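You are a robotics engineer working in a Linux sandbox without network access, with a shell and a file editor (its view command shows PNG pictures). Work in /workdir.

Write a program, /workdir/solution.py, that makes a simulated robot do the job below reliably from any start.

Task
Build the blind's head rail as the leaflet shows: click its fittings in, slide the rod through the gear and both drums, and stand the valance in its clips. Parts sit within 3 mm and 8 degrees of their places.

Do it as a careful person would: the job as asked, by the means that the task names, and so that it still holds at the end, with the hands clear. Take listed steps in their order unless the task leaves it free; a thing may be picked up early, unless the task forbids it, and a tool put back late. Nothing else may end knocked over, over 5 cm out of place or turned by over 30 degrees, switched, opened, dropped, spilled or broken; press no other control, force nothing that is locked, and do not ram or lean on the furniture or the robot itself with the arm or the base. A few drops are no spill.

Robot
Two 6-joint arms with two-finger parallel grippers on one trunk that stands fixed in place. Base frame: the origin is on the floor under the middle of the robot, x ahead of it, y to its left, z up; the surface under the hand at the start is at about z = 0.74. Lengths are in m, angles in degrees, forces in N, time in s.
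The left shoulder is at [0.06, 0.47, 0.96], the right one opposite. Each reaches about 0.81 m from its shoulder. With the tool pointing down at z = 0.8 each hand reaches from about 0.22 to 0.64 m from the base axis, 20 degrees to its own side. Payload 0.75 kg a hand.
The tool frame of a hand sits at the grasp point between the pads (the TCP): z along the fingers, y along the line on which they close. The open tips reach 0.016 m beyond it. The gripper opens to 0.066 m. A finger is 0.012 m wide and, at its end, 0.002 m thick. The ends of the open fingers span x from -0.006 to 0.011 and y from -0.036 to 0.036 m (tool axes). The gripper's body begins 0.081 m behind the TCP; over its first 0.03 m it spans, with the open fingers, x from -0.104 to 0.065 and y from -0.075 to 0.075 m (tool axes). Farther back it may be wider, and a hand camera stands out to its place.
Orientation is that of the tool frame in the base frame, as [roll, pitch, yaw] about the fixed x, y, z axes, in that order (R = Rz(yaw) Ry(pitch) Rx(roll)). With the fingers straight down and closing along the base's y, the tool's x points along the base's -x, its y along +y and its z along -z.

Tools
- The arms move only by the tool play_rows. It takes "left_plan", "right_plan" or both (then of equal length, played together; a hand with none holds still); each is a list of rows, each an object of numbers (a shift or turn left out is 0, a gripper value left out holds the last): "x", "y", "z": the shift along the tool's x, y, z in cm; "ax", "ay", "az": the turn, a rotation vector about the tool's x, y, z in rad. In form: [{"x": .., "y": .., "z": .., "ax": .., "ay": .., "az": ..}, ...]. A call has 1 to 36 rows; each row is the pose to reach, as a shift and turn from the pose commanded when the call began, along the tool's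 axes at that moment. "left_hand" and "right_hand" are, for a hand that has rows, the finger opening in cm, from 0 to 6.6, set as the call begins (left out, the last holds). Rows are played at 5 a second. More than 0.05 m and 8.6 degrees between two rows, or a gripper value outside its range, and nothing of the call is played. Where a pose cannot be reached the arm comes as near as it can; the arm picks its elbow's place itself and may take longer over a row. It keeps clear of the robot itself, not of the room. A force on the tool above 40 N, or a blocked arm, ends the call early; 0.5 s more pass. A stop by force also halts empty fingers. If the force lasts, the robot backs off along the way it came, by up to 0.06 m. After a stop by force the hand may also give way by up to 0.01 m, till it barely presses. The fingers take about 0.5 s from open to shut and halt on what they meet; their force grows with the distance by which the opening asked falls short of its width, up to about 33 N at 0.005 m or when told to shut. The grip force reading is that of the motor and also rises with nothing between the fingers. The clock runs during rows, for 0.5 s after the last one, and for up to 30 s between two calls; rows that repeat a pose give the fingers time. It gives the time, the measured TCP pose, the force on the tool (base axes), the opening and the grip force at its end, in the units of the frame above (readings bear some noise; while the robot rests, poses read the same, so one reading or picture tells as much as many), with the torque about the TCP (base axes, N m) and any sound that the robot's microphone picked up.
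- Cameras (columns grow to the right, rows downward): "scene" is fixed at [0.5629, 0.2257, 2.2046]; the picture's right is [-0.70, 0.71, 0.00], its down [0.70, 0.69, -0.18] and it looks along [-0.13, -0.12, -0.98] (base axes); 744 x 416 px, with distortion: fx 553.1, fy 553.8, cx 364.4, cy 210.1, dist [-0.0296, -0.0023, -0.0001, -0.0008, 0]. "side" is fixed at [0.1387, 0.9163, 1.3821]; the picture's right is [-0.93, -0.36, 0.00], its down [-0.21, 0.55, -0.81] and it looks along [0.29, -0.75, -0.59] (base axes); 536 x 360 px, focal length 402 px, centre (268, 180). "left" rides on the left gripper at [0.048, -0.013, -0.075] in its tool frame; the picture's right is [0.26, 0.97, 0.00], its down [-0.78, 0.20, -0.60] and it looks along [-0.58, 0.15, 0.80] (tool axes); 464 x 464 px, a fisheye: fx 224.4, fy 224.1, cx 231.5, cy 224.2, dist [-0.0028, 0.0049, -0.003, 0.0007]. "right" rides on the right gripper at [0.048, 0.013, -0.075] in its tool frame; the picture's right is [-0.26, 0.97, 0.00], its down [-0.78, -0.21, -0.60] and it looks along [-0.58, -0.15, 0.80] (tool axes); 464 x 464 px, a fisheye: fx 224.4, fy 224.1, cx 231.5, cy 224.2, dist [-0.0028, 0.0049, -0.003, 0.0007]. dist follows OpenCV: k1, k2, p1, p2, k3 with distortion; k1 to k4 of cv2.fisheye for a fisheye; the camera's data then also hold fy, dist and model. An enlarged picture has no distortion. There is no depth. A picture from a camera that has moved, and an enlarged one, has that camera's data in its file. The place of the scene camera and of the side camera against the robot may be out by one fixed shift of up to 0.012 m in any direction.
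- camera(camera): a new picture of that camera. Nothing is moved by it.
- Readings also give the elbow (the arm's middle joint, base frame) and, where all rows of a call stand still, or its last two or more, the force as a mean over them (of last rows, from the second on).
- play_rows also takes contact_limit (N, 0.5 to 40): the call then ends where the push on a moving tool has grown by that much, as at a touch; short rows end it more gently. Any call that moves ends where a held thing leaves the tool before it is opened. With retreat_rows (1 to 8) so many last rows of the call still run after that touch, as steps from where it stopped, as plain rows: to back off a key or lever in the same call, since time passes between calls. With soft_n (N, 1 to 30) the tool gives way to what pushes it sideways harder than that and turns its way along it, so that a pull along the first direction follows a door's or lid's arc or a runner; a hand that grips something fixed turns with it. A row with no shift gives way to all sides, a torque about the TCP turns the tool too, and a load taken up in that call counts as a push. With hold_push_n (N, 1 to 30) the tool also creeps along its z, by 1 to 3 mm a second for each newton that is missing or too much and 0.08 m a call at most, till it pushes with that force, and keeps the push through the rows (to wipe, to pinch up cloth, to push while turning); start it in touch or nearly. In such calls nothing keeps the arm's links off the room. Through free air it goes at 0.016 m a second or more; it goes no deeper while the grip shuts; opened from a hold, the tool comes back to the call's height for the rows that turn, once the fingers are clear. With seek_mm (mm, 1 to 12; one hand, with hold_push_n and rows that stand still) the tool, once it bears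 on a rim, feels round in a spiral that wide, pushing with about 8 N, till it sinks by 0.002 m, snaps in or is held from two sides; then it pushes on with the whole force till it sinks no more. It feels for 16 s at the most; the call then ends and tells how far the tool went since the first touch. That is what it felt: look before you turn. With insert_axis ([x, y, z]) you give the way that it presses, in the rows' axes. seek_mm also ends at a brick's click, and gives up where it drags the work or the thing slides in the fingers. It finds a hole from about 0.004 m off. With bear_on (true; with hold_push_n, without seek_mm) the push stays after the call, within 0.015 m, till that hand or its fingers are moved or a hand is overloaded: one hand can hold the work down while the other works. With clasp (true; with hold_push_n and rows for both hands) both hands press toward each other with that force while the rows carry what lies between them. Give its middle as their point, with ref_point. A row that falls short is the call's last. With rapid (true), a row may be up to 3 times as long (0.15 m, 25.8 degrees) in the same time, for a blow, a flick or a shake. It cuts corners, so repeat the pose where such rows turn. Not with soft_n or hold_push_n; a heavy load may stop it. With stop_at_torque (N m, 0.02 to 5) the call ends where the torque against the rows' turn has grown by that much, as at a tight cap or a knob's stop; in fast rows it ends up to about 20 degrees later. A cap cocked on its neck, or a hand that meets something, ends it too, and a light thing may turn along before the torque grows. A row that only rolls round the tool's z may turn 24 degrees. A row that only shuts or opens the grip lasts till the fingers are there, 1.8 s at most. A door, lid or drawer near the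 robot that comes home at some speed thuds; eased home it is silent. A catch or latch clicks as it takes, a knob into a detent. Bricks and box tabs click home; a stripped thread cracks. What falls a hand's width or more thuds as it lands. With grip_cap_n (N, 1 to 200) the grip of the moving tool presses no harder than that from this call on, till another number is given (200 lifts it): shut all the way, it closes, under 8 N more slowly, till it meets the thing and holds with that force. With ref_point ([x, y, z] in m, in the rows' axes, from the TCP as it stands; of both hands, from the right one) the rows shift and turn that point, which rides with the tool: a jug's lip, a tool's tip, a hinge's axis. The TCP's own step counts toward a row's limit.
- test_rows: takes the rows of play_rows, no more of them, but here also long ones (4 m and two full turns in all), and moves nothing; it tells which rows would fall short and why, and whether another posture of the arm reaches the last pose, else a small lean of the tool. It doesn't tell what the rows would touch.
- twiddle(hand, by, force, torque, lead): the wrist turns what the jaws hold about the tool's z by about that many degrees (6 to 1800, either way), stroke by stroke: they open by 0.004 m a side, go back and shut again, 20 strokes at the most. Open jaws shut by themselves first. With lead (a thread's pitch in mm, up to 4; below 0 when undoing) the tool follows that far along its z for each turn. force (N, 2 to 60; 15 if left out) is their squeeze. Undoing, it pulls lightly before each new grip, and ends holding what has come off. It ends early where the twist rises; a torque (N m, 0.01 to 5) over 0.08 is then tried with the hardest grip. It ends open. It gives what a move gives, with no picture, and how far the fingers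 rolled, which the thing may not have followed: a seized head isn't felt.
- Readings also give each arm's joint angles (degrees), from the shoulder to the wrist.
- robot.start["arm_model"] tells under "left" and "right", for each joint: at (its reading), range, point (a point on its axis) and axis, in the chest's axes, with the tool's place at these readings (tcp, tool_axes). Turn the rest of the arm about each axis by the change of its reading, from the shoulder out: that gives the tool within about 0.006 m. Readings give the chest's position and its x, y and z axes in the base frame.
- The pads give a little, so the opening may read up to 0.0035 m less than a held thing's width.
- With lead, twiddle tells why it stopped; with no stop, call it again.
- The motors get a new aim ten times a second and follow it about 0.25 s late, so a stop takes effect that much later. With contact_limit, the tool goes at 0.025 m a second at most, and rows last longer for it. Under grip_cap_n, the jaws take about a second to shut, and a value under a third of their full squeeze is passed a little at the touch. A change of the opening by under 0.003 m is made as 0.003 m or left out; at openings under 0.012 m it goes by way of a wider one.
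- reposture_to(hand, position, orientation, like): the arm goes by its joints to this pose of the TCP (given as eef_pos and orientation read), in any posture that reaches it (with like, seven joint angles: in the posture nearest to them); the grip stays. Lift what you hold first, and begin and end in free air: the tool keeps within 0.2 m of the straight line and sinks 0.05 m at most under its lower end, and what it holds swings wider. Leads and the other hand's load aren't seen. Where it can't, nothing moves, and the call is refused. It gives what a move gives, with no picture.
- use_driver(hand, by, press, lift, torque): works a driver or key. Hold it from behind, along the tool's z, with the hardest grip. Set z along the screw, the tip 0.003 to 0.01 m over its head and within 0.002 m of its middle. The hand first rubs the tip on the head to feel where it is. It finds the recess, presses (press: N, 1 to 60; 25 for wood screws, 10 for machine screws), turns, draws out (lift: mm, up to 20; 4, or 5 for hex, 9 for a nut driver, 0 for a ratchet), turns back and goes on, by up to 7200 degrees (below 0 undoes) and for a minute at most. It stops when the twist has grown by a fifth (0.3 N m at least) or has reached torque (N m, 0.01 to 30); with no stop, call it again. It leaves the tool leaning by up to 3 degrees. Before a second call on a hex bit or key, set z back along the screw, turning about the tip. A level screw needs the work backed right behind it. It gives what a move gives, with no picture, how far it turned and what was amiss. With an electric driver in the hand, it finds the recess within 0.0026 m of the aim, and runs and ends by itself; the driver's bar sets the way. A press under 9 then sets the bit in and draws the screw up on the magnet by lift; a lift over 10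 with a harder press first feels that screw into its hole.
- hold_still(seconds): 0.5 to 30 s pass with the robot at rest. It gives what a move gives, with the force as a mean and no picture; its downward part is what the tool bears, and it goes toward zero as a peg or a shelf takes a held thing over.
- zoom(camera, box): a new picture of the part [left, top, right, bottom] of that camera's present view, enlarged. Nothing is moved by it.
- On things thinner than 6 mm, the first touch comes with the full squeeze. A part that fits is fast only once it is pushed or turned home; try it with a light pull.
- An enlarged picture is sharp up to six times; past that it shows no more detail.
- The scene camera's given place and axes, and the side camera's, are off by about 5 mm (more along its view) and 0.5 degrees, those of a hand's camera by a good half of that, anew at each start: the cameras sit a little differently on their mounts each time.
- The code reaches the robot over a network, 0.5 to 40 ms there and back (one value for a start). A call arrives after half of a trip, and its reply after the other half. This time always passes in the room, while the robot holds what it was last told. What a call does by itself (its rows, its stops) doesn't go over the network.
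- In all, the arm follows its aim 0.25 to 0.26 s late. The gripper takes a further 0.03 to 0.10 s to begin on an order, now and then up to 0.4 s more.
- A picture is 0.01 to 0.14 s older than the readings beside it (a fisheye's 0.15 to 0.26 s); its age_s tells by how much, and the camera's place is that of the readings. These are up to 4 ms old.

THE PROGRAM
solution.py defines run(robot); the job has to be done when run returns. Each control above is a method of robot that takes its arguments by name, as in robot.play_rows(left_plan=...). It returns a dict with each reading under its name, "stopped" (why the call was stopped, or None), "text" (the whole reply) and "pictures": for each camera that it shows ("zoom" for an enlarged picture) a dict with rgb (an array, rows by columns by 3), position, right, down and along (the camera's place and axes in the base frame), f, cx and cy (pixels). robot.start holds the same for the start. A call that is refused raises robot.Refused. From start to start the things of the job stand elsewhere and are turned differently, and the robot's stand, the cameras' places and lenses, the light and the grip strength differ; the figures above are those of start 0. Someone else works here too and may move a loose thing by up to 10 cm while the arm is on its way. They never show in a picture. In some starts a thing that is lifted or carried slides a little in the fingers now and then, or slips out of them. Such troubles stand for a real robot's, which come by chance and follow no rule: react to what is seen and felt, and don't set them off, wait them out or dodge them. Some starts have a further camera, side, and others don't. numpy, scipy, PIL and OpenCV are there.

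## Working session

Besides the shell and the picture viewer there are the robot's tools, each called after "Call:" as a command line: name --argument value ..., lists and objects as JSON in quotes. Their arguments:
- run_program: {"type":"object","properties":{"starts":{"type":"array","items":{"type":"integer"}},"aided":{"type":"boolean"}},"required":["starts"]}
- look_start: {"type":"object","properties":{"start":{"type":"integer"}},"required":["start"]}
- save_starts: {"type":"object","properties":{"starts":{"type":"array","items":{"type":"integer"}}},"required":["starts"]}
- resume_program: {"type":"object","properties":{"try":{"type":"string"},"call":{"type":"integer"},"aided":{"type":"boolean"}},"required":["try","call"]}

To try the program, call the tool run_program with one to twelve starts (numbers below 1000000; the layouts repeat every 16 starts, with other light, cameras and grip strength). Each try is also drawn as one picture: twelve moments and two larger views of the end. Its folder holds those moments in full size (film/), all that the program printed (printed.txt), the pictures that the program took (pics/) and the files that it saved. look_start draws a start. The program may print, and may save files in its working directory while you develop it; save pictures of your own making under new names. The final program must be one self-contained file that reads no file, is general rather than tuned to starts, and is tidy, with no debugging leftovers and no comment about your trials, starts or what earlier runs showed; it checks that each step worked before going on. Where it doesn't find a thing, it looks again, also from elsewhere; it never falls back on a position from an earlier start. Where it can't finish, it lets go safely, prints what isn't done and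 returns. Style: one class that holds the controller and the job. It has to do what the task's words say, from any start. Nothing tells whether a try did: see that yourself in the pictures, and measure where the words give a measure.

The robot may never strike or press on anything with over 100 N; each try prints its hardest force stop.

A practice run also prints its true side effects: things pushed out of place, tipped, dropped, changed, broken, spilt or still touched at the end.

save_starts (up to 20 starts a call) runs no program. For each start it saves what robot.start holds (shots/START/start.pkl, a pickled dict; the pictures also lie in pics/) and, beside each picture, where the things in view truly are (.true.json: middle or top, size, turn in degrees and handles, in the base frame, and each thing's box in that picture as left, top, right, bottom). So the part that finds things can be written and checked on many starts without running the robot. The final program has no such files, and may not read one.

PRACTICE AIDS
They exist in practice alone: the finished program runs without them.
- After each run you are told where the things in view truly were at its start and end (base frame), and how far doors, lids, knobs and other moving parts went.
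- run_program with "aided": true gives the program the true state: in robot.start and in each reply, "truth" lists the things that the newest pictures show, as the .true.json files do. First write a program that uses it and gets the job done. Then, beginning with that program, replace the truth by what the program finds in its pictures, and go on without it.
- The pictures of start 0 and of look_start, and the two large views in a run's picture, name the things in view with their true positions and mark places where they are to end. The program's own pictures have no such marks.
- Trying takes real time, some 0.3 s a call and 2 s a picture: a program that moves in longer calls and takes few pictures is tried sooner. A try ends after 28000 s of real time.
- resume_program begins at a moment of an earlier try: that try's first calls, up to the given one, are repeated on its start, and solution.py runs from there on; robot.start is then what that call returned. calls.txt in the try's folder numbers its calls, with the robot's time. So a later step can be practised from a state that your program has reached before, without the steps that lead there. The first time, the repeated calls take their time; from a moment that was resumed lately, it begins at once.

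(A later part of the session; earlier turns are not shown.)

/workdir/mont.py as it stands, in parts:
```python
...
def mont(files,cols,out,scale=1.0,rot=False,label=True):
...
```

```bash
cd /workdir && for s in 57 59; do echo "=== $s"; awk '/CHECKPOINT s7/{f=1} /CHECKPOINT s8/{f=0} f' runs/024_start$s/log.txt | grep -v "watched\|fingers" | cut -c1-130 | head -62; done
```

```text
=== 57
 603.1 c318 CHECKPOINT s7 rail [416.6 109.3 740.2]
 603.1 c318 PICK rod left w6 o22 tw0 legs1 cost-0.0 [493.6 155.8 758.2] z [  0.1   0.  -10. ]
 623.0 c323   look68 rod39[-0.4  0.1  0. ] rest66[-0.3  0.1 -0.1] rail84 vala94
 626.9 c325   sink 1 [ 0.7 -1.1 12.9] -> [-0.3  1.1  1.   0.4 -0.1 -0. ] 0.56
 630.8 c328   SHIFT rod held [-0.1 -0.2  2.7  0.1 -3.1  0.5]
 630.8 c328   look69 rod77[ 0.  -0.1 -0.3]
 630.8 c328   in hand [-0.8  0.1  5.5  0.1 -3.6  0.5]
 647.6 c333   look70 rail57[-0.3 -0.4  0.4] rod54[ 0.3 -0.3 -0. ] boar64 vala69 rest71
 651.1 c334   slide -200 [-199.1   -1.1   22.8] [-0.2 -0.1 -0. ]
 652.4 c335   slide -195 [-195.2    0.8   23.4] [ 0.2 -0.3 -0. ]
 652.4 c336   look71 rod63[-0.   0.   0.1] rail0[-0.  0. -0.] boar21
 652.4 c337   SHIFT rod held [ 0.1  0.  -1.8 -0.1  2.2 -0. ]
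 652.4 c337   look72 rod62[ 0.4  0.2 -0.4] rail83[ 0.5  0.9 -0.4] cove54 rest72 clip22
 654.8 c338   slide -189 [-188.4   -0.    23.9] [0.4 0.1 0. ]
 657.1 c339   slide -173 [-174.     0.1   24. ] [ 0.4  0.1 -0.1]
 657.1 c340   look73 rod61[-0.1  0.1 -1.3] rail0[-0.  -0.1 -0.3] boar33
 657.1 c341   look74 rod66[0.2 0.7 0. ] rail84[ 0.2  0.2 -0.2] rest73 cove58 clip22
 660.5 c342   slide -130 [-130.4    1.8   24.2] [0.7 0.2 0.3]
 660.5 c343   look75 rod69[-0.   0.2 -0.6] rail57[ 0.  -2.4 -0.1] boar39 clip10
 660.5 c344   look76 rod58[0.3 2.2 0. ] rail83[ 0.4  1.5 -0.2] rest75 vala89 cove56
 663.3 c345   slide -124 [-124.8    0.8   23.2] [0.3 0.4 0.2]
 665.6 c346   slide -108 [-108.7    1.4   23.6] [ 0.2 -0.1  0.3]
 665.6 c347   look77 rod63[ 0.   0.2 -0.2] rail37[ 0.7 -1.2  0.1] boar50
 665.6 c348   look78 rod54[-0.2  1.6  0.4] rail82[-0.1  1.3 -0.1] rest76 vala89 boar62
 671.1 c349   slide -4 [-6.4  0.3 21.5] [-0.4  0.3  0.4]
 671.1 c350   look79 rod65[ 0.1  0.6 -0. ] rail67[-0.   0.8  0.8] boar55 clip21 vala81
 671.1 c351   look80 rod54[-0.2 -4.4  1.3] rail81[-0.1 -0.6 -0. ] rest75 vala92 boar83
 675.7 c353 PULL -2.4
 689.5 c357   look81 rod57[-0.4  0.7 -0.1] rail84[-0.1  0.4 -0.1] rest73 boar75 cove65
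 693.4 c359   sink 1 [ 0.4  0.  12.2] -> [ 0.6 -0.6  1.1 -0.1 -0.1 -0.1] 0.52
 698.8 c361   slide 87 [86.9  0.6 24.4] [-0.1  0.1  0.2]
 698.8 c362   SHIFT rod held [-0.2  1.2 12.1  0.5 -4.2  0.4]
 698.8 c362   look82 rod86[ 0.2 -0.3 -1.1] rail82[-0.2 -1.2  0.2] rest75 boar88 vala81
 703.0 c364 PULL 85.7
 705.8 c366   look83 rod60[-0.2  0.8 -0.3] rail85[ 0.1  0.7 -0.3] rest74 boar79 cove62
 713.0 c371   sink 4 [-1.5  0.8 12.2] -> [ 0.9 -1.4  0.1 -0.2 -0.4 -0.1] 0.64
 717.3 c374   slide 70 [71.9 -1.4 23.3] [ 0.2 -0.2 -0.3]
 717.3 c375   look84 rod74[ 0.1 -0.  -0. ] rail88[0.4 0.1 0.1] cove56 boar80 rest88
 719.3 c376   slide 76 [74.5 -0.1 22.6] [-0.2  0.2  0.1]
 721.6 c377   slide 92 [90.   0.7 22.9] [-0.3  0.2  0.2]
 721.6 c378   look85 rod82[-0.1  0.  -0.5] rail93[-0.1  0.1  0.2] cove68 boar80 rest85
 725.4 c379   slide 153 [150.3   1.1  21.8] [-0.7  0.4  0.1]
 725.4 c380   look86 rod77[ 0.1  0.  -0.8] rail79[ 0.3  0.1 -0. ] rest87 boar86 vala72
 734.1 c384   look87 rod57[0.2 0.1 0.6] rail78[ 0.3 -0.9  0.7] rest51 vala89 cove62
 734.1 c384 PULL 149.5
 739.0 c386   look88 rod68[ 0.7 -0.1 -0.4] rail85[ 0.8 -0.2 -0.3] rest74 boar78 cove63
 742.8 c388   sink 1 [-0.9  0.5 11.1] -> [ 1.2 -1.1  1.2 -0.4 -0.3  0.1] 0.62
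 746.8 c391   slide 153 [150.4   1.   22.5] [-0.4  0.2  0.2]
 746.8 c392   look89 rod71[ 0.  -0.   0.2] rail95[-0.2  0.3  0.2] cove64 boar78 rest81
 755.6 c396   look90 rod62[-0.2  0.9  0.4] rail77[ 0.1 -0.1  0.4] rest54 vala89 cove62
 755.6 c396 PULL 149.6
 760.2 c398   look91 rod66[-0.5  0.4 -0.4] rail84[-0.4  0.5 -0.4] rest73 boar78 cove63
 764.1 c400   sink 1 [-0.5  0.4 12.4] -> [-0.2 -0.   0.7  0.2 -0.1 -0. ] 0.7
 766.7 c402   slide 154 [149.8   1.   22.8] [-0.2  0.3  0.2]
 766.7 c403   look92 rod64[ 0.  -0.   0.4] rail96[ 0.5 -0.2  0.3] cove64 boar78 rest84
 775.4 c407   look93 rod66[ 0.  -0.8  0.4] rail78[ 0.3 -1.   0.5] rest52 vala92 cove59
 775.4 c407 PULL 149.4
 780.0 c409   look94 rod70[ 0.4  0.6 -0.5] rail84[ 0.7  0.7 -0.4] rest71 boar78 cove66
 787.4 c414   sink 4 [-1.2  1.6  8.6] -> [-0.2  0.8  0.1 -0.   0.1 -0.2] 0.7
 790.0 c416   slide 153 [149.5  -0.2  22.5] [-0.3  0.3  0. ]
 790.0 c417   look95 rod61[ 0.3 -0.   0.5] rail94[-0.  -0.5 -0.1] cove67 boar78 rest85
 798.7 c421   look96 rod63[-0.3  0.3  0.1] rail78[-0.   0.   0.1] rest52 vala89 cove63
=== 59
 774.2 c346 CHECKPOINT s7 rail [514.8  37.7 740.1]
 774.2 c346 PICK rod left w6 o22 tw0 legs1 cost1.0 [591.1 110.2 758.6] z [ 2.5 -2.6 -9.3]
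 793.4 c351   look74 rod36[ 0.3  0.7 -0.4] rail84[ 0.3  0.9 -0.5] vala94 rest66
 797.6 c353   sink 1 [-0.6 -0.5 15.8] -> [ 0.2  0.2  1.5  0.2 -0.  -0. ] 0.81
 801.5 c356   look75 rod88[ 0.  -0.   0.1]
 801.5 c356   in hand [0.7 0.1 1.3 0.2 0.  0.1]
 816.0 c360   look76 rail47[-0.6 -0.1  2. ] rod47[-1.  -0.2  2.4] boar69 vala59 rest59
 819.5 c361   slide -200 [-200.4   -0.7   21.7] [-15.8   0.1   0. ]
 820.9 c362   slide -195 [-195.9   -1.2   21.6] [-15.8   0.1  -0.1]
 820.9 c363   look77 rod88[ 0.2  0.  -0.1] rail85[-1.2  0.3 -0.4] boar39 plat35 clip5
 820.9 c364   look78 rod49[ 0.5  0.  -0.1] rail75[ 0.8  1.5 -0.4] cove41 rest66 clip63
 823.3 c365   slide -189 [-189.7    0.4   23.4] [-15.7  -0.3  -0.1]
 825.6 c366   slide -173 [-173.7   -0.    22. ] [-15.9   0.1  -0. ]
 825.6 c367   look79 rod90[ 0.1  0.  -0. ] rail51[ 0.  0. -0.] boar41 plat45 clip6
 825.6 c368   look80 rod50[ 0.1 -0.1 -0.8] rail78[ 0.4  0.3 -0.4] rest69 cove43 vala89
 829.3 c369   slide -130 [-131.6    0.7   22.9] [-15.7   0.1   0.2]
 829.3 c370   SHIFT rail  [-0.5 -2.5  0.   0.   0.   0.1]
 829.3 c370   look81 rod90[ 0.   0.  -0.1] rail47[-0.3 -0.1 -0.1] boar52 plat64 clip16
 829.3 c371   look82 rod45[ 0.1  0.6 -0.6] rail75[ 0.2  2.5 -0.2] rest72 vala90 boar61
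 832.1 c372   slide -124 [-124.8    0.1   22.3] [-15.6   0.2  -0.1]
 834.4 c373   slide -108 [-111.1    0.4   22.2] [-15.4   0.3   0.2]
 834.4 c374   look83 rod89[0.1 0.  0.1] rail49[0.3 0.  0.1] boar56 vala78 plat64
 834.4 c375   look84 rod46[0.2 0.3 0.5] rail75[0.3 1.  0.1] rest73 vala90 boar62
 840.4 c376   slide -6 [-7.6 -0.2 22. ] [-15.8   0.2   0.2]
 840.4 c377   look85 rod82[ 0.1 -0.  -0.1] rail52[ 0.3 -1.2 -0.1] boar63 clip78 rest60
 840.4 c378   look86 rod52[ 0.1 -0.6  0.4] rail75[ 0.1  0.1 -0. ] rest75 vala93 boar70
 845.7 c380 PULL -8.2
 859.0 c384   look87 rod66[-0.3  0.  -0.2] rail81[-1.2  0.1 -0.8] cove62 rest87 vala93
 863.1 c386   sink 1 [ 0.3  0.1 16.2] -> [ 2.2  0.2  5.  -0.2 -0.4 -0.1] 0.67
 870.2 c389   slide 82 [81.5  0.5 23.6] [-0.   0.1  0. ]
 870.2 c390   look88 rod64[ 0.2 -0.   0.2] rail82[ 1.8 -0.7  0.8] rest72 vala69 clip37
 875.5 c392 PULL 80.8
 878.2 c394   look89 rod64[-2.5  0.2 -0.5] rail80[-2.2  0.3 -0.6] rest79 cove58 boar77
 884.3 c398   sink 3 [ 0.2  0.9 13.2] -> [-1.1  0.6  0.1 -0.   0.4  0.1] 0.68
 887.2 c400   slide 70 [74.3 -2.8 24.2] [-0.2 -0.3 -0.3]
 887.2 c401   look90 rod87[ 0.7 -0.   0.5] rail66[-0.4  0.1  0.2] cove54 boar88 crad64
 889.0 c402   slide 76 [75.6  0.4 23.8] [-0.8 -0.   0. ]
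 891.4 c403   slide 92 [91.3 -1.6 25.5] [-0.8  0.1 -0.3]
 891.4 c404   look91 rod56[-0.   0.   0.2] rail78[-0.4  0.8  0.2] cove54 boar90 rest89
 895.2 c405   slide 154 [151.3   0.4  24.3] [-0.8  0.2 -0.1]
 895.2 c406   look92 rod65[-0.2 -0.   0.8] rail75[ 0.7 -1.5 -0.2] rest74 boar87 vala72
 903.6 c410   look93 rod67[0.3 1.2 0.2] rail73[0.3 0.6 0.2] rest50 vala87 cove58
 903.6 c410 PULL 149.3
 907.4 c412   look94 rod59[-1.   0.3 -1. ] rail79[-1.1  0.3 -1. ] cove71 boar76 rest85
 913.8 c416   sink 3 [-1.2  1.4 11.6] -> [-1.2  1.3 -2.9 -0.1  0.6  0.1] 1.0
 917.8 c419   slide 153 [151.1   0.2  23. ] [-1.   0.1  0.1]
 917.8 c420   look95 rod58[ 0.1 -0.   0.1] rail77[ 0.  -1.6  0.4] cove65 boar87 rest84
 926.2 c424   look96 rod66[0.1 0.5 0.4] rail71[0.2 0.2 0.4] rest53 vala87 cove57
 926.2 c424 PULL 149.2
 930.0 c426   look97 rod55[-0.6 -0.1 -0.5] rail76[-0.5 -0.1 -0.5] boar77 rest83 cove71
 937.6 c431   sink 4 [-2.3  1.2  8.9] -> [-0.3  0.7  0.5  0.4  0.1 -0. ] 0.91
 940.4 c433   slide 153 [149.9   1.4  22.6] [-0.2  0.3  0.2]
 940.4 c434   look98 rod57[ 0.1 -0.   0.1] rail78[ 0.4 -0.8 -0.2] cove65 boar90 rest86
 948.8 c438   look99 rod62[0.6 0.7 0.1] rail71[0.6 0.5 0.1] rest53 vala87 cove57
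 948.8 c438 PULL 148.9
 952.6 c440   look100 rod58[ 0.8 -0.8 -0.5] rail79[ 1.  -0.9 -0.4] cove72 boar77 rest83
 958.8 c444   sink 3 [-1.4  1.1 11.2] -> [-1.9  1.  -3.8  0.   0.5 -0.3] 0.93
 962.8 c447   slide 153 [150.6   0.4  22.8] [-0.3  0.2 -0. ]
 962.8 c448   look101 rod56[ 0.1 -0.   0.2] rail76[ 0.3 -1.2  0.2] cove59 boar89 rest86
 970.7 c452   look102 rod65[-0.   1.1  0.2] rail72[0.1 0.6 0.2] vala87 rest53 cove58
 970.7 c452 PULL 148.9
 974.7 c454   look103 rod59[-0.9  0.3 -0.7] rail76[-0.8  0.3 -0.6] boar77 cove73 rest84
```

```bash
cd /workdir && cat mont.py; python3 -c "
from mont import mont
mont(['runs/024_start57/raw/0384.png','runs/024_start57/ov/087.jpg','runs/024_start49/raw/0387.png','runs/024_start49/ov/087.jpg'],2,'v/m.png',1.0)" ; python3 -c "
import cv2; print(cv2.imread('/workdir/v/m.png').shape)"
```

```text
import sys,cv2,numpy as np,glob
def mont(files,cols,out,scale=1.0,rot=False,label=True):
    ims=[]
    for f in files:
        im=cv2.imread(f) if isinstance(f,str) else f
        if rot: im=cv2.rotate(im,cv2.ROTATE_180)
        if scale!=1: im=cv2.resize(im,None,fx=scale,fy=scale,interpolation=cv2.INTER_CUBIC if scale>1 else cv2.INTER_AREA)
        im=im.copy()
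        if label and isinstance(f,str): cv2.putText(im,f.split('/')[-1][:-4],(3,14),0,0.5,(0,255,255),1)
        ims.append(im)
    H=max(i.shape[0] for i in ims); W=max(i.shape[1] for i in ims)
    rows=(len(ims)+cols-1)//cols
    g=np.zeros((rows*H,cols*W,3),np.uint8)
    for k,i in enumerate(ims): g[k//cols*H:k//cols*H+i.shape[0],k%cols*W:k%cols*W+i.shape[1]]=i
    cv2.imwrite(out,g)
if __name__=='__main__':
    mont(sys.argv[4:],int(sys.argv[1]),'v/m.png',float(sys.argv[2]),sys.argv[3]=='r')
(1856, 1856, 3)
```

```bash
cd /workdir && python3 -c "
from mont import mont
import cv2
f=lambda p: cv2.resize(cv2.imread(p),(600,600),interpolation=cv2.INTER_AREA if 'ov' in p else cv2.INTER_CUBIC)
mont([f(p) for p in ['runs/024_start57/raw/0384.png','runs/024_start57/ov/087.jpg','runs/024_start49/raw/0387.png','runs/024_start49/ov/087.jpg']],2,'v/m.png',1.0)"
```

```text
(no output)
```

View /workdir/v/m.png

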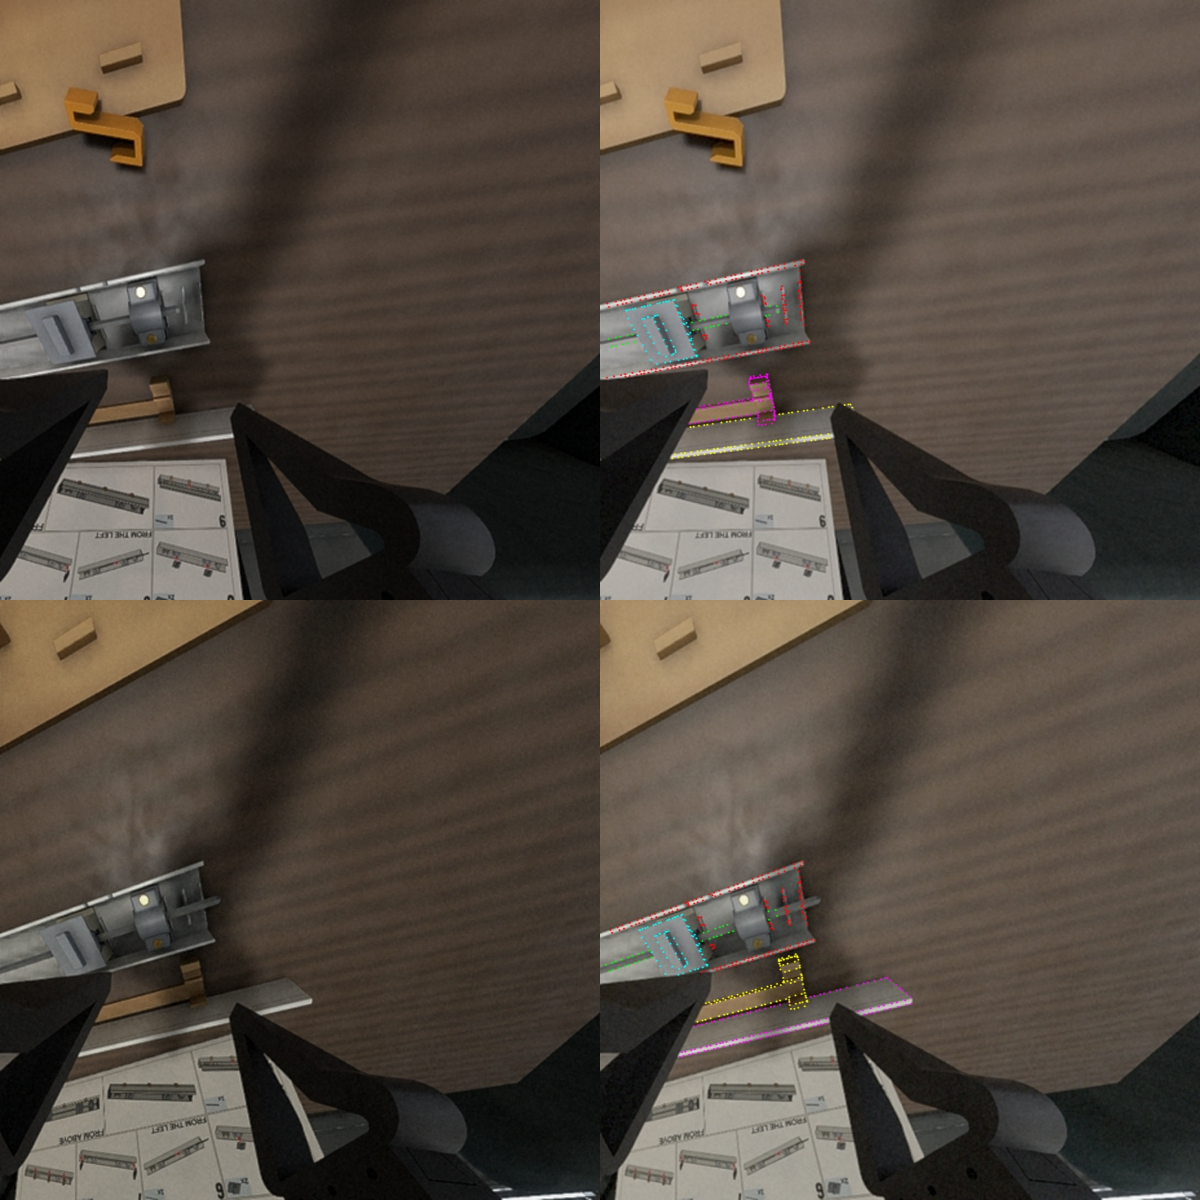

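```bash
cd /workdir && echo "== 49"; awk '/CHECKPOINT s8/{f=1} /CHECKPOINT s9/{f=0} f' runs/024_start49/log.txt | awk '/INSERT/{f=1} f' | cut -c1-120; echo "== 52";  awk '/CHECKPOINT s8/{f=1} f' runs/024_start52/log.txt | awk '/INSERT/{f=1} f' | cut -c1-150 | head -75
```

```text
== 49
 910.3 c423 INSERT plat on rail release16 z [ 1.  -0.  -9.9]
 920.9 c426   look93 rail62[ 0.1 -0.5  0.3] plat55[ 0.  0. -0.] rest64 vala94 cove52
 923.3 c428   look94 plat62[ 0.2 -0.   0.1] rail83[-0.3  0.7 -0.4] rest65 gear36 crad56
 929.4 c432   sink 4 [ 1.1 -0.8 14.1] -> [-0.7 -0.   0.1 -0.1 -0.   0.2] 0.65
 929.4 c432   offset [ 0.  -0.7 31.1] [ 0.  -0.1  0.2]
 931.1 c434   look95 plat51[-0. -0.  0.] rail70[ 2.1 -0.9  1.2] rest56 gear32 crad58
 935.3 c436   sink 2 [ 0.7 -0.3 22.4] -> [ 6.7 -3.8 21.8 -0.6 -1.8 -0.1] 0.65
 935.3 c436   offset [ 3.7  6.6 20.8] [ 1.8 -0.6 -0.1]
 936.8 c438   look96 plat51[-0.1  0.   0.3] rail70[ 2.9 -2.8 -0.6] rest62 gear29 crad51
 943.3 c442   SOUND heard: pop
 943.3 c442   sink 4 [ 0.5 -1.5 22.8] -> [ 6.2 -3.4 22.5 -0.4 -2.   0.1] 0.65
 943.3 c442   offset [ 3.2  6.2 21.5] [ 2.  -0.3  0.1]
 944.8 c443   SOUND heard: snap
 944.8 c444   look97 plat52[-0.1 -0.   0.1] rail67[ 3.4 -2.7 -0.3] rest58 gear29 crad45
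 949.1 c446   sink 2 [ 0.6  0.2 23.3] -> [ 7.6 -4.2 22.6 -0.8 -2.3  0.2] 0.65
 949.1 c446   offset [ 5.1  7.6 21.6] [ 2.3 -0.7  0.2]
 951.2 c447   fingers 15.7 -> 15.8
 953.1 c449   SHIFT rail  [ 3.5 -4.  -0.   0.   0.1 -1.2]
 953.1 c449   look98 plat21[ 0.2 -0.3  0.6] rail52[ 0.3 -0.3  0.8] rest55 gear39 cove61
 953.1 c449   seated False [-213.    0.    3.] [ 0.  0. -0.]
== 52
 901.3 c434 INSERT plat on rail release16 z [  0.1  -0.1 -10. ]
 910.9 c437   look106 rail75[ 0.1 -0.   0. ] plat62[-0.1 -0.  -0. ] rest73 cove61 gear60
 913.2 c439   look107 plat65[-0.  0. -0.] rail68[-0.2  0.2  0.2] gear50 rod52 rest46
 915.6 c440   sink 1 [-1.5  0.4 11. ] -> [ 2.5 -0.7  4.9  0.1 -0.3 -0.1] 0.75
 915.6 c440   offset [ 0.6  2.5 35.9] [ 0.3  0.1 -0.1]
 917.0 c442   look108 plat59[-0.   0.1 -0.2] rail66[ 0.5 -0.1  0.3] gear51 rod52 rest44
 922.4 c446   sink 4 [ 0.3 -0.1  5.8] -> [ 1.2  0.5  4.1  0.2 -0.3  0. ] 0.75
 922.4 c446   offset [-0.5  1.2 35.1] [0.3 0.2 0. ]
 923.7 c448   look109 plat61[ 0.2  0.1 -0. ] rail67[0.  0.  0.4] gear49 rod54 rest45
 929.3 c452   sink 4 [-0.2 -0.6  7.7] -> [ 0.7  0.3  3.3  0.  -0.2  0.2] 0.75
 929.3 c452   offset [ 0.9  0.7 34.3] [0.2 0.  0.2]
 931.2 c454   SHIFT plat held [ 1.2 -0.  -0.5  0.1  3.9 -0.1]
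 931.2 c454   look110 plat62[-0.  0.  0.] rail59[-0.3  0.4 -0.2] gear51 rod47
 936.7 c458   sink 4 [ 1.2 -0.3 11.6] -> [-0.2  0.3  0.4 -0.3 -0.1  0.1] 0.86
 936.7 c458   offset [-0.2 -0.2 -0.6] [ 0.1 -0.3  0.1]
 939.6 c460   bear -22.0 [ 0.3  0.  -0.4  0.  -0.4 -0. ]
 942.4 c462   bear -30.0 [-0.2 -0.  -0.  -0.1 -0.2 -0.1]
 945.5 c464   bear -36.0 [-0.8 -0.1 -0.6  0.1 -0.1 -0. ]
 947.0 c466   SHIFT plat held [ 0.7  0.1 -1.  -0.2  2.2  0. ]
 947.0 c466   look111 plat63[0. 0. 0.] rail72[-2.3  1.   0.3] gear57 rod45
 950.4 c468   sink 2 [ 0.9 -0.1  9.4] -> [-0.9 -0.5  0.4 -0.2  0.2 -0. ] 0.86
 950.4 c468   offset [ 0.5 -0.9 -0.6] [-0.2 -0.2 -0. ]
 953.2 c470   bear -22.0 [ 0.  -0.2 -0.5 -0.  -0.1 -0.1]
 956.1 c472   bear -30.0 [ 0.4 -0.2  0.2 -0.1  0.3 -0.2]
 959.1 c474   bear -36.0 [-0.5 -0.1 -0.4  0.   0.3 -0. ]
 960.6 c476   look112 plat63[-0.   0.1 -0. ] rail78[-0.8 -0.3 -0.3] gear59 rod58
 964.9 c479   sink 3 [1.5 0.5 8. ] -> [ 0.5  0.2  0.5 -0.3  0.   0.1] 0.86
 964.9 c479   offset [ 1.   0.5 -0.5] [-0.  -0.3  0.1]
 967.8 c481   bear -22.0 [ 0.2  0.2 -0.6 -0.  -0.2  0. ]
 970.6 c483   bear -30.0 [-0.1 -0.1 -0.   0.1 -0.  -0.1]
 973.7 c485   bear -36.0 [ 0.6  0.1 -0.  -0.  -0.2 -0.2]
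 975.2 c487   look113 plat65[-0.5 -0.   0.3] rail78[-1.3  0.6 -0.3] gear60 rod65
 978.2 c489   sink 2 [ 1.1 -0.7  8. ] -> [-0.4 -1.2  0.4  0.1  0.1  0.2] 0.86
 978.2 c489   offset [-0.  -0.4 -0.6] [-0.1  0.1  0.2]
 981.0 c491   bear -22.0 [ 0.4 -0.1 -0.5 -0.1 -0.4 -0.1]
 983.9 c493   bear -30.0 [ 0.  -0.1  0.1 -0.1 -0.2 -0. ]
 986.9 c495   bear -36.0 [ 0.3 -0.  -0.2  0.2 -0.2 -0. ]
 988.5 c497   look114 plat65[-0.3 -0.   0.1] rail77[-1.  -0.1  0. ] gear56 rod67
 991.4 c499   sink 2 [-0.3  0.7  6.2] -> [-0.  -0.2  0.  -0.1 -0.2 -0.2] 0.86
 991.4 c499   offset [ 0.2  1.2 -0.9] [ 0.2 -0.1 -0.2]
 994.2 c501   bear -22.0 [ 0.3 -0.1 -0.  -0.1 -0.2 -0.1]
 997.1 c503   bear -30.0 [-0.1  0.1  0.   0.2  0.  -0.1]
1000.1 c505   bear -36.0 [-0.2  0.1 -0.4 -0.  -0.  -0.1]
1001.7 c507   look115 plat68[-0.5  0.1  0.3] rail81[-1.1  0.5  0. ] gear56 rod69
1004.6 c509   sink 2 [ 2.  -0.6  7.3] -> [ 0.5 -0.7  0.6 -0.3 -0.  -0.1] 0.86
1004.6 c509   offset [ 0.7 -0.7 -0.4] [ 0.  -0.3 -0.1]
1007.5 c511   bear -22.0 [ 0.6 -0.2 -0.6 -0.1 -0.2 -0. ]
1010.3 c513   bear -30.0 [-0.1  0.   0.   0.  -0.1 -0.1]
1013.4 c515   bear -36.0 [-0.1 -0.1 -0.1 -0.  -0.2 -0.1]
1013.4 c515 TROUBLE the end plate does not go in
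1017.7 c517 PUT plat [360.5  20.6 740. ]
1027.3 c520   look116 plat74[0.9 0.3 0.5] boar60[ 0.5  0.6 -0.4]
1031.4 c522   sink 1 [-0.4 -0.6  6.6] -> [ 0.5 -0.7  1.3 -0.  -0.3  0.1] 0.73
1032.7 c523   fingers 27.0 -> 26.9
1035.4 c524 SURVEY
1045.5 c535   NOTE plat [360.5  20.6 758.3] -> [250.6 627.8 745.5] up [-1. -0. -0.] f0.36 c0.85 m1.5
1045.5 c535   lost []
1045.5 c535 PICK plat left w51 o66 tw0 legs2 cost3.3 [250.6 627.8 745.5] z [-5.   0.  -8.7]
1061.0 c537   look117 plat29[0. 0. 0.]
1061.0 c537 TROUBLE the end plate is not where it was
1063.8 c539 INSPECT plat [250.6 627.8 740. ]
1066.7 c543   NOTE plat [250.6 627.8 745.5] -> [140.5 768.  745.5] up [-1.  0.  0.] f0.50 c0.80 m2.3
1066.7 c544   look118 plat44[-0.1  0.2 -0.1]
1066.7 c544   -> True
1066.7 c544 PICK plat left w51 o66 tw0 legs2 cost3.3 [140.3 768.3 745.5] z [-3.9 -3.2 -8.7]
1077.0 c546   look119 plat6[0. 0. 0.]
1077.0 c546 TROUBLE the end plate is not where it was
1079.8 c548 INSPECT plat [140.3 768.3 740. ]
1082.8 c552   NOTE plat [140.3 768.3 745.5] -> [216.3 752.3 758.4] up [ 0. -0.  1.] f0.51 c0.64 m2.5
1082.8 c553   look120 plat36[0. 0. 0.]
1082.8 c553   -> False
1082.8 c553 SURVEY
1087.7 c563   NOTE plat [216.3 752.3 758.4] -> [250.5 627.8 745.5] up [-1.  0. -0.] f0.36 c0.85 m1.5
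1087.7 c563   lost []
1087.7 c563 INSPECT plat [250.5 627.8 745.5]
```

```bash
cd /workdir && cat > ovm.py <<'E'
import sys,cv2
from mont import mont
run=sys.argv[1]; size=int(sys.argv[2]); cols=int(sys.argv[3]); ims=[]
for n in sys.argv[4:]:
    crop=n.endswith('c'); n=n.rstrip('c')
    im=cv2.imread(f'runs/{run}/raw/{int(n[1:]):04d}.png' if n[0]=='r' else f'runs/{run}/ov/{int(n):03d}.jpg')
    if crop: h,w=im.shape[:2]; im=im[h//4:3*h//4,w//4:3*w//4]
    im=cv2.resize(im,(size,size*im.shape[0]//im.shape[1]),interpolation=cv2.INTER_AREA if im.shape[1]>size else cv2.INTER_CUBIC); cv2.putText(im,n,(3,14),0,0.5,(0,255,255),1); ims.append(im)
mont(ims,cols,'v/m.png')
E
python3 ovm.py 024_start52 450 3 107 110 111 115 117 118
```

```text
(no output)
```

View /workdir/v/m.png

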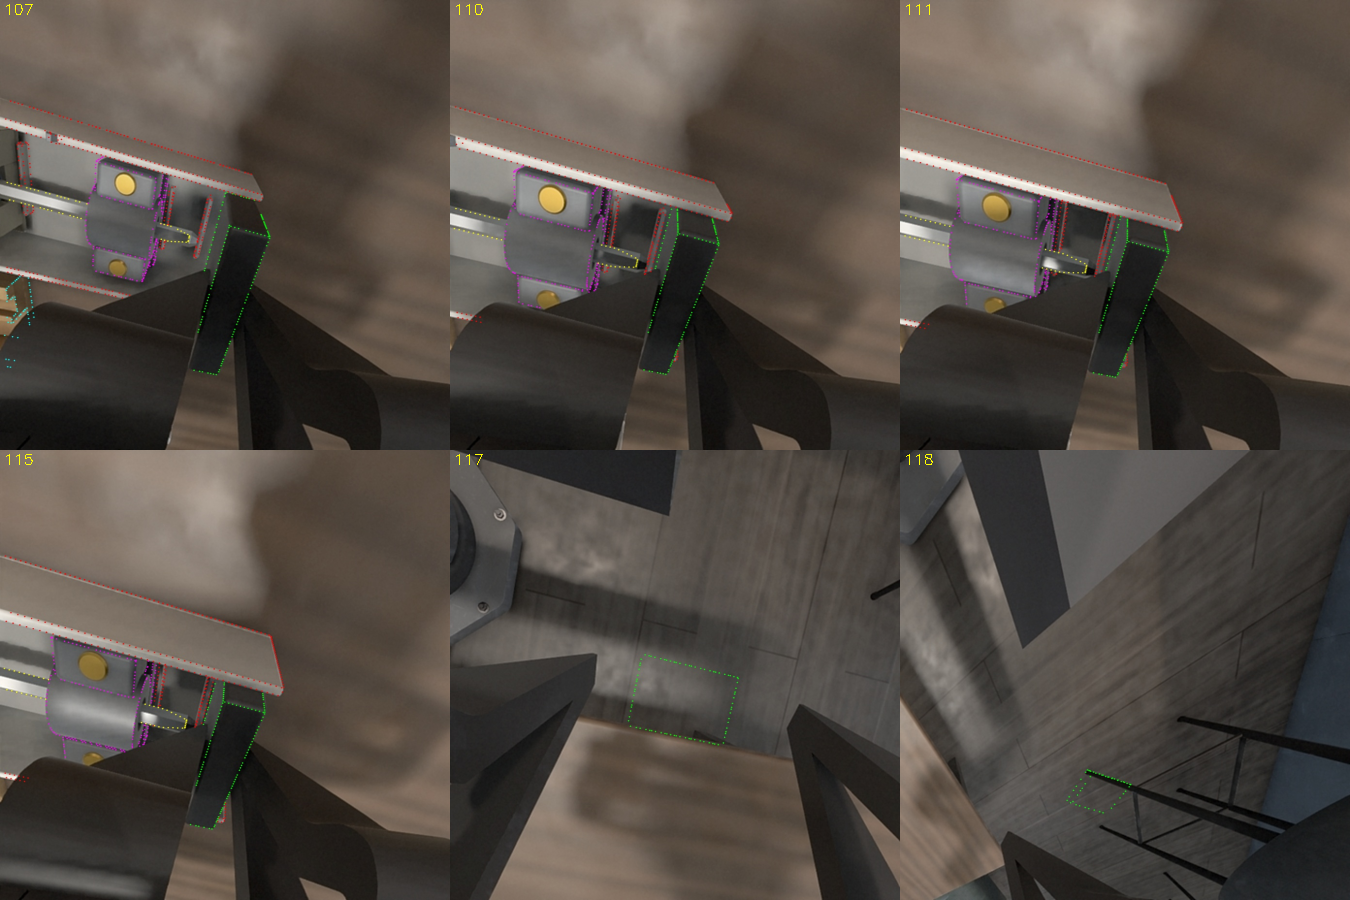

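```bash
cd /workdir && echo "== 58"; awk '/CHECKPOINT s8/{f=1} f' runs/024_start58/log.txt | awk '/INSERT/{f=1} f' | grep -v bear | cut -c1-130 | head -40; echo "== 50";  awk '/CHECKPOINT s9/{f=1} f' runs/024_start50/log.txt | grep -v bear | cut -c1-130 | head -60
```

```text
== 58
1004.0 c473 INSERT plat on rail release26 z [  0.3   0.1 -10. ]
1009.4 c475   look107 rail82[ 1.6 -0.1  0.5] plat65[-0.   0.  -0.1] rest83 cove63 gear58
1011.8 c477   look108 plat59[-0.1  0.1  0.2] rail72[-0.2  0.6 -0.4] gear51 rod68 crad69
1017.4 c481   sink 4 [-0.9 -0.1 11.1] -> [-0.1  0.8  0.5  0.3 -0.   0.1] 0.68
1017.4 c481   offset [-0.8 -0.1 31.5] [0.  0.3 0.1]
1019.1 c483   look109 plat65[-0.   0.  -0.1] rail66[-0.8 -0.1 -0.4] gear56 rod77 rest31
1024.9 c487   sink 4 [ 0.1  0.3 11.4] -> [-1.8  0.7  0.9  0.1  0.5  0.1] 0.83
1024.9 c487   offset [-0.7 -1.8 -0.1] [-0.5  0.1  0.1]
1035.2 c495   look110 plat71[ 0.4  0.  -0.5] rail68[-1.3  0.6  0.4] gear56 rod77 rest61
1038.2 c497   sink 2 [1.1 0.  5.2] -> [ 0.6 -0.5  1.9 -0.1 -0.1  0. ] 0.83
1038.2 c497   offset [0.5 0.6 0.9] [ 0.1 -0.1  0. ]
1048.5 c505   look111 plat60[0.8 0.1 0.1] rail67[-1.   1.3 -0.2] gear56 rod77 rest61
1051.6 c507   sink 2 [1.  0.2 7.5] -> [ 0.3  0.1  2.1  0.2  0.1 -0. ] 0.83
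1051.6 c507   offset [1.1 0.3 1.1] [-0.1  0.2 -0. ]
1062.0 c515   look112 plat62[-0.  -0.3 -0.2] rail64[-1.  -0.6  0.6] gear49 rod76 rest72
1067.1 c519   sink 4 [1.7 1.5 5.4] -> [ 0.4 -0.2  1.6 -0.5  0.1 -0. ] 0.83
1067.1 c519   offset [-0.9  0.3  0.6] [-0.1 -0.5 -0. ]
1077.5 c527   look113 plat67[-0.1  0.3  0.1] rail65[-1.8  1.2  0. ] gear55 rod77 rest72
1082.8 c531   sink 4 [ 0.2 -0.6  7. ] -> [-1.4  0.4 -0.4  0.2  0.1  0.3] 0.83
1082.8 c531   offset [-0.4 -0.2 -1.4] [-0.1  0.2  0.3]
1093.2 c539   look114 plat60[-0.5  0.   0.3] rail66[-0.8 -0.1  0.4] gear55 rod77 rest65
1098.6 c543   sink 4 [2.4 0.7 9.4] -> [ 0.9  0.3  0.5 -0.4  0.1 -0.3] 0.83
1098.6 c543   offset [-0.2 -0.3 -0.5] [-0.1 -0.3 -0.3]
1107.5 c549 TROUBLE the end plate does not go in
1111.7 c551 PUT plat [549.1 380.  740. ]
1116.8 c553   look115 plat70[ 0.4 -0.6  0.8] boar75[ 0.5 -0.2 -0.1]
1121.0 c555   sink 1 [-0.1 -0.   9.8] -> [ 1.2  0.7  1.6  0.2 -0.2  0.2] 0.81
1122.3 c556   fingers 27.0 -> 26.8
1124.6 c557 SURVEY
1131.5 c566   lost []
1131.5 c566 PICK plat left w11 o27 tw0 legs1 cost0.4 [549.1 380.  758.3] z [  0.  -0. -10.]
1145.2 c568   look116 plat63[ 4.   0.2 -0.7] boar74[ 2.3 -0.6 -1. ]
1152.1 c573   sink 4 [-0.6  0.9 14.6] -> [-0.5 -0.4  0.6  0.4  0.1  0.2] 0.91
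1153.4 c574   fingers 0.0 -> 9.9
1156.3 c576   look117 plat67[-1.   0.4  0.6]
1156.3 c576   in hand [-1.1  0.2 -0.  -0.6  1.3 -0.1]
1156.3 c576 INSERT plat on rail release26 z [  0.3  -0.1 -10. ]
1161.7 c578   look118 rail81[-2.7  0.8  0.2] plat65[-0.   0.2 -0.1] rest73 cove61 gear60
1164.1 c580   SHIFT plat held [ 0.   0.7 -0.  -1.2  1.   0.1]
1164.1 c580   look119 plat70[ 0.   0.  -0.1] rail74[-0.6  0.4  0.4] gear54 rod72 crad67
== 50
 871.2 c416 CHECKPOINT s9 rail [514.4 237.7 740.2]
 871.2 c416 PICK plat right w51 o66 tw0 legs3 cost8.9 [639.3 -85.2 745.5] z [ 6.   0.8 -7.9]
 890.7 c420   look97 plat85[-1.3 -0.1 -1. ] vala85[-2.2  0.  -1.4]
 898.3 c425   sink 4 [-0.7 -0.1 14.4] -> [ 1.5  1.5  2.5 -0.1 -0.5  0.1] 0.77
 900.9 c427   fingers 0.0 -> 49.8
 903.9 c429   look98 plat84[ 0.  -0.1  1.3]
 903.9 c429   in hand [-1.6  0.1  0.9 -0.1 -0.8  0. ]
 903.9 c429 PUT plat [403.2 -68.1 745.5]
 921.1 c432   look99 plat79[-0.1  0.2 -0.9] rail86[-0.7  1.2  1. ]
 925.2 c434   sink 1 [ 0.9 -0.7  7.2] -> [-0.5  1.2  3.3  0.7  0.2  0.3] 0.6
 926.5 c435   fingers 65.8 -> 66.0
 929.2 c436 PICK plat left w51 o66 tw0 legs2 cost4.0 [400.  -50.  745.5] z [ 0.9 -4.9 -8.7]
 949.9 c441   look100 plat77[-2.3  1.4 -1. ]
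 957.0 c446   sink 4 [ 0.7 -1.1 12.4] -> [ 0.8 -1.4  3.4 -0.5 -0.1 -0.1] 0.48
 959.7 c448   fingers 0.0 -> 49.8
 962.6 c450   look101 plat84[-0.1  0.3  0.6]
 962.6 c450   in hand [-2.7 -0.1  0.6 -0.1 -0.7  0.4]
 962.6 c450 PUT plat [350.  40. 740.]
 974.4 c453   look102 plat79[ 0.2  0.4 -0.3]
 982.0 c458   sink 4 [0.6 1.  8.7] -> [ 0.9 -1.1  2.9 -0.8  0.1 -0.3] 0.53
 983.3 c459   fingers 65.8 -> 65.7
 986.1 c460 PICK plat left w11 o27 tw0 legs1 cost0.9 [350.   40.  758.3] z [ 3.8 -0.7 -9.2]
 994.8 c463   look103 plat65[1.9 1.2 1.1] rail51[0.3 1.6 1.2] boar82 clip79
 998.8 c465   sink 1 [-0.5 -0.5 23.9] -> [ 0.   0.3  1.2  0.3 -0.3  0.2] 0.53
1000.2 c466   fingers 0.0 -> 9.9
1003.1 c468   look104 plat78[-0.4  0.  -0. ]
1003.1 c468   in hand [0.4 0.  0.8 0.3 0.3 0.1]
1003.1 c468 INSERT plat on rail release26 z [ 3.9  0.  -9.2]
1007.6 c470   look105 rail74[-1.  -2.9  0.4] plat72[ 0.1 -0.  -0.2] rest73 lock48 cove59
1010.2 c472   look106 plat73[-0.  0.  0.] rail76[ 1.7 -0.6 -0.8] lock57 rest67 cove68
1014.5 c475   sink 3 [ 0.2 -0.8 11.8] -> [ 0.4 -0.9  0.4 -0.6  0.2  0.1] 0.4
1014.5 c475   offset [ 1.   0.4 31.4] [-0.2 -0.6  0.1]
1016.3 c477   look107 plat64[0.  0.  0.1] rail70[-0.3  0.7  0.4] lock59 crad72 rod79
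1021.0 c480   sink 3 [ 0.4 -0.2 13.7] -> [ 1.  -1.   5.3 -0.6  0.  -0. ] 0.57
1021.0 c480   offset [1.  1.  4.3] [-0.  -0.6 -0. ]
1031.7 c488   look108 plat63[-0.3  0.1  0.2] rail73[-0.8  1.3 -0.2] lock60
1036.9 c492   sink 4 [ 1.6 -0.6  7.6] -> [ 0.2 -0.   0.9 -0.3  0.3 -0.1] 0.57
1036.9 c492   offset [ 0.1  0.2 -0. ] [-0.3 -0.3 -0.1]
1047.5 c500   look109 plat65[-0.2  0.2  0.2] rail68[-0.4  0.  -0.1] lock56 crad72
1052.9 c504   sink 4 [ 1.1  1.4 10.3] -> [ 0.   1.1  0.6  0.   0.  -0.1] 0.57
1052.9 c504   offset [ 0.1 -0.  -0.4] [-0.   0.  -0.1]
1063.7 c512   look110 plat63[-0.5 -0.   0.2] rail73[-0.8  0.7  0.2] lock47
1068.6 c516   sink 4 [ 0.2 -0.2  5.3] -> [ 0.7 -0.7  0.4 -0.2 -0.1  0. ] 0.57
1068.6 c516   offset [-0.5  0.7 -0.6] [ 0.1 -0.2  0. ]
1079.3 c524   look111 plat65[-0.3  0.   0.3] rail68[-0.5  0.4  0.1] lock58
1083.1 c527   sink 3 [0.3 0.9 6.6] -> [ 0.2 -0.1  0.5 -0.1  0.1  0. ] 0.57
1083.1 c527   offset [ 0.1  1.4 -0.5] [-0.1 -0.1  0. ]
1093.8 c535   look112 plat61[-0.4 -0.   0.3] rail79[ 0.2  0.2 -0.7] lock58
1098.8 c539   sink 4 [1.2 1.  5. ] -> [ 1.7  0.1  1.9 -0.2 -0.1  0.2] 0.57
1098.8 c539   offset [-0.2  0.5  0.9] [ 0.1 -0.2  0.2]
1107.9 c545 TROUBLE the end plate does not go in
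1112.0 c547 PUT plat [351.4  39.9 740. ]
1115.7 c549   look113 plat78[-0.1  0.   0. ] rail87[-1.2 -0.2 -0.4] vala73
1119.9 c551   sink 1 [-1.8  1.6  7.9] -> [ 0.6 -0.1  1.9 -0.2 -0.2  0.2] 0.55
1121.2 c552   fingers 27.0 -> 26.7
1123.7 c553 SURVEY
1134.6 c565   NOTE plat [351.4  39.9 758.4] -> [249.4 507.6 745.5] up [-1.  0. -0.] f0.36 c0.87 m1.4
1134.6 c565   lost []
1134.6 c565 PICK plat left w51 o66 tw0 legs3 cost5.4 [249.4 507.6 745.5] z [-1.3  0.  -9.9]
1152.8 c567   SHIFT plat  [-2.5 -9.6  0.   0.   0.  -0.4]
```

```bash
cd /workdir && for s in 49 50 52 53 56 58; do echo "== $s"; awk '/CHECKPOINT s8/{f=1} /CHECKPOINT s10/{f=0} f' runs/024_start$s/log.txt | grep "PICK\|PUT\|INSERT\|SOUND\|TROUBLE" | cut -c1-130 | head -16; done; ls v | head -80 | tr '\n' ' '
```

```text
== 49
 825.4 c387 PICK plat right w51 o66 tw0 legs2 cost3.5 [ 280.4 -298.9  745.5] z [-1.   4.9 -8.7]
 856.3 c399 PUT plat [270. -60. 740.]
 877.1 c409 PICK plat left w11 o27 tw0 legs1 cost0.3 [270.  -60.  758.3] z [-0.8 -1.  -9.9]
 910.3 c423 INSERT plat on rail release16 z [ 1.  -0.  -9.9]
 943.3 c442   SOUND heard: pop
 944.8 c443   SOUND heard: snap
 953.1 c449 PICK plat right w51 o66 tw0 legs2 cost3.2 [ 587.8 -189.4  745.5] z [ 4.9  0.8 -8.7]
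 980.5 c459 PUT plat [280. -60. 740.]
 998.1 c468 PICK plat right w11 o27 tw0 legs1 cost-0.0 [280.  -60.  758.3] z [  0.  -0. -10.]
1013.6 c475 INSERT plat on rail release26 z [ -0.1   0.  -10. ]
1030.8 c484   SOUND heard: snap
== 50
 795.6 c378 PICK plat left w51 o66 tw0 legs2 cost3.7 [355.2 128.9 745.5] z [-0.5  5.  -8.7]
 818.6 c389 PUT plat [400. 100. 740.]
 835.0 c395 PICK plat left w11 o27 tw0 legs1 cost0.3 [400.  100.  758.3] z [ -0.   0. -10.]
 848.3 c402 INSERT plat on rail release16 z [  0.3  -0.  -10. ]
 866.4 c412   SOUND heard: snap
 871.2 c416 PICK plat right w51 o66 tw0 legs3 cost8.9 [639.3 -85.2 745.5] z [ 6.   0.8 -7.9]
 903.9 c429 PUT plat [403.2 -68.1 745.5]
 929.2 c436 PICK plat left w51 o66 tw0 legs2 cost4.0 [400.  -50.  745.5] z [ 0.9 -4.9 -8.7]
 962.6 c450 PUT plat [350.  40. 740.]
 986.1 c460 PICK plat left w11 o27 tw0 legs1 cost0.9 [350.   40.  758.3] z [ 3.8 -0.7 -9.2]
1003.1 c468 INSERT plat on rail release26 z [ 3.9  0.  -9.2]
1107.9 c545 TROUBLE the end plate does not go in
1112.0 c547 PUT plat [351.4  39.9 740. ]
1134.6 c565 PICK plat left w51 o66 tw0 legs3 cost5.4 [249.4 507.6 745.5] z [-1.3  0.  -9.9]
1163.0 c574 TROUBLE the fingers missed the end plate
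1186.7 c597 PICK plat left w51 o66 tw0 legs2 cost3.8 [249.5 416.5 745.5] z [-5.  -0.  -8.7]
== 52
 779.5 c388 PICK plat right w51 o66 tw0 legs3 cost4.9 [ 420.4 -102.4  745.6] z [  0.  -0. -10.]
 816.0 c400 PUT plat [ 417.2 -116.3  745.5]
 837.2 c407 PICK plat right w51 o66 tw0 legs2 cost3.4 [ 400.  -110.   745.5] z [ 4.7 -1.7 -8.7]
 855.0 c416 PUT plat [360.  20. 740.]
 870.8 c422 PICK plat left w11 o27 tw0 legs1 cost0.3 [360.   20.  758.3] z [ -0.  -0. -10.]
 901.3 c434 INSERT plat on rail release16 z [  0.1  -0.1 -10. ]
1013.4 c515 TROUBLE the end plate does not go in
1017.7 c517 PUT plat [360.5  20.6 740. ]
1045.5 c535 PICK plat left w51 o66 tw0 legs2 cost3.3 [250.6 627.8 745.5] z [-5.   0.  -8.7]
1061.0 c537 TROUBLE the end plate is not where it was
1066.7 c544 PICK plat left w51 o66 tw0 legs2 cost3.3 [140.3 768.3 745.5] z [-3.9 -3.2 -8.7]
1077.0 c546 TROUBLE the end plate is not where it was
1096.4 c568 PICK plat left w51 o66 tw0 legs2 cost3.3 [140.2 766.4 745.5] z [-3.9 -3.2 -8.7]
1106.6 c570 TROUBLE the end plate is not where it was
1112.3 c577 PICK plat left w11 o27 tw0 legs1 cost2.2 [216.6 752.1 765.5] z [-8.6 -0.6 -5. ]
1124.4 c579 TROUBLE the end plate is not where it was
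== 53
 707.0 c343 PICK plat right w51 o66 tw0 legs2 cost3.4 [ 403.5 -258.5  745.5] z [-4.   2.9 -8.7]
 736.2 c352 PUT plat [260.  60. 740.]
 753.3 c358 PICK plat left w11 o27 tw0 legs1 cost0.4 [260.   60.  758.3] z [ -0.  -0. -10.]
 785.8 c371 INSERT plat on rail release26 z [  0.2   0.1 -10. ]
 806.9 c381   SOUND heard: snap
 811.2 c385 PICK plat right w51 o66 tw0 legs2 cost4.2 [ 503.8 -186.   745.5] z [-4.1  2.9 -8.7]
 835.5 c393 PUT plat [260.  60. 740.]
 852.8 c399 PICK plat left w11 o27 tw0 legs1 cost0.0 [260.   60.  758.3] z [-1.3 -0.2 -9.9]
 882.1 c409 INSERT plat on rail release26 z [ 1.1  0.  -9.9]
 912.3 c429   SOUND heard: snap
== 56
 850.6 c390 PICK plat right w51 o66 tw0 legs2 cost3.6 [393.2 -70.3 745.5] z [ 6.1  0.6 -7.9]
 881.8 c400 PUT plat [350. -60. 740.]
 899.7 c407 PICK plat left w11 o27 tw0 legs1 cost0.5 [350.  -60.  758.3] z [-0.  -2.6 -9.7]
 930.2 c417 INSERT plat on rail release16 z [-2.9 -0.1 -9.6]
 950.8 c429   SOUND heard: snap
 955.6 c433 PICK plat right w51 o66 tw0 legs2 cost3.0 [ 276.1 -299.4  745.5] z [-4.8  1.3 -8.7]
 982.7 c442 PUT plat [300. -70. 740.]
1002.0 c448 PICK plat right w11 o27 tw0 legs1 cost-0.0 [300.  -70.  758.3] z [  0.  -0. -10.]
1017.4 c455 INSERT plat on rail release26 z [ -0.1  -0.2 -10. ]
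1039.6 c468   SOUND heard: snap
== 58
 900.5 c431 PICK plat right w51 o66 tw0 legs3 cost5.0 [ 344.1 -114.   745.6] z [  0.   0. -10.]
 930.8 c441 PUT plat [373.2 -78.1 745.5]
 947.6 c450 PICK plat left w51 o66 tw0 legs2 cost3.5 [370.  -60.  745.5] z [ 0.9 -4.9 -8.7]
 977.2 c460 PUT plat [550. 380. 740.]
 991.4 c466 PICK plat left w11 o27 tw0 legs1 cost0.4 [550.  380.  758.3] z [ -0.  -0. -10.]
1004.0 c473 INSERT plat on rail release26 z [  0.3   0.1 -10. ]
1107.5 c549 TROUBLE the end plate does not go in
1111.7 c551 PUT plat [549.1 380.  740. ]
1131.5 c566 PICK plat left w11 o27 tw0 legs1 cost0.4 [549.1 380.  758.3] z [  0.  -0. -10.]
1156.3 c576 INSERT plat on rail release26 z [  0.3  -0.1 -10. ]
1259.0 c651 TROUBLE the end plate does not go in
1263.2 c653 PUT plat [551.1 380.5 740. ]
1284.3 c669 PICK plat left w11 o27 tw0 legs1 cost0.4 [551.1 380.5 758.3] z [  0.  -0. -10.]
1306.1 c676 INSERT plat on rail release26 z [  0.   -0.4 -10. ]
1405.5 c748 TROUBLE the end plate does not go in
1409.7 c750 PUT plat [553.5 381.5 740. ]
all0.png all1.png det16.png det17.png det18.png det19.png det20.png det21.png det22.png det23.png det24.png det25.png det26.png det27.png det28.png det29.png det30.png det31.png leaf.png left.png m.png m2.png right.png scene.png side.png top16.png top17.png top18.png top19.png top20.png top21.png top22.png top23.png top24.png top25.png top26.png top27.png top28.png top29.png top30.png top31.png 
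```

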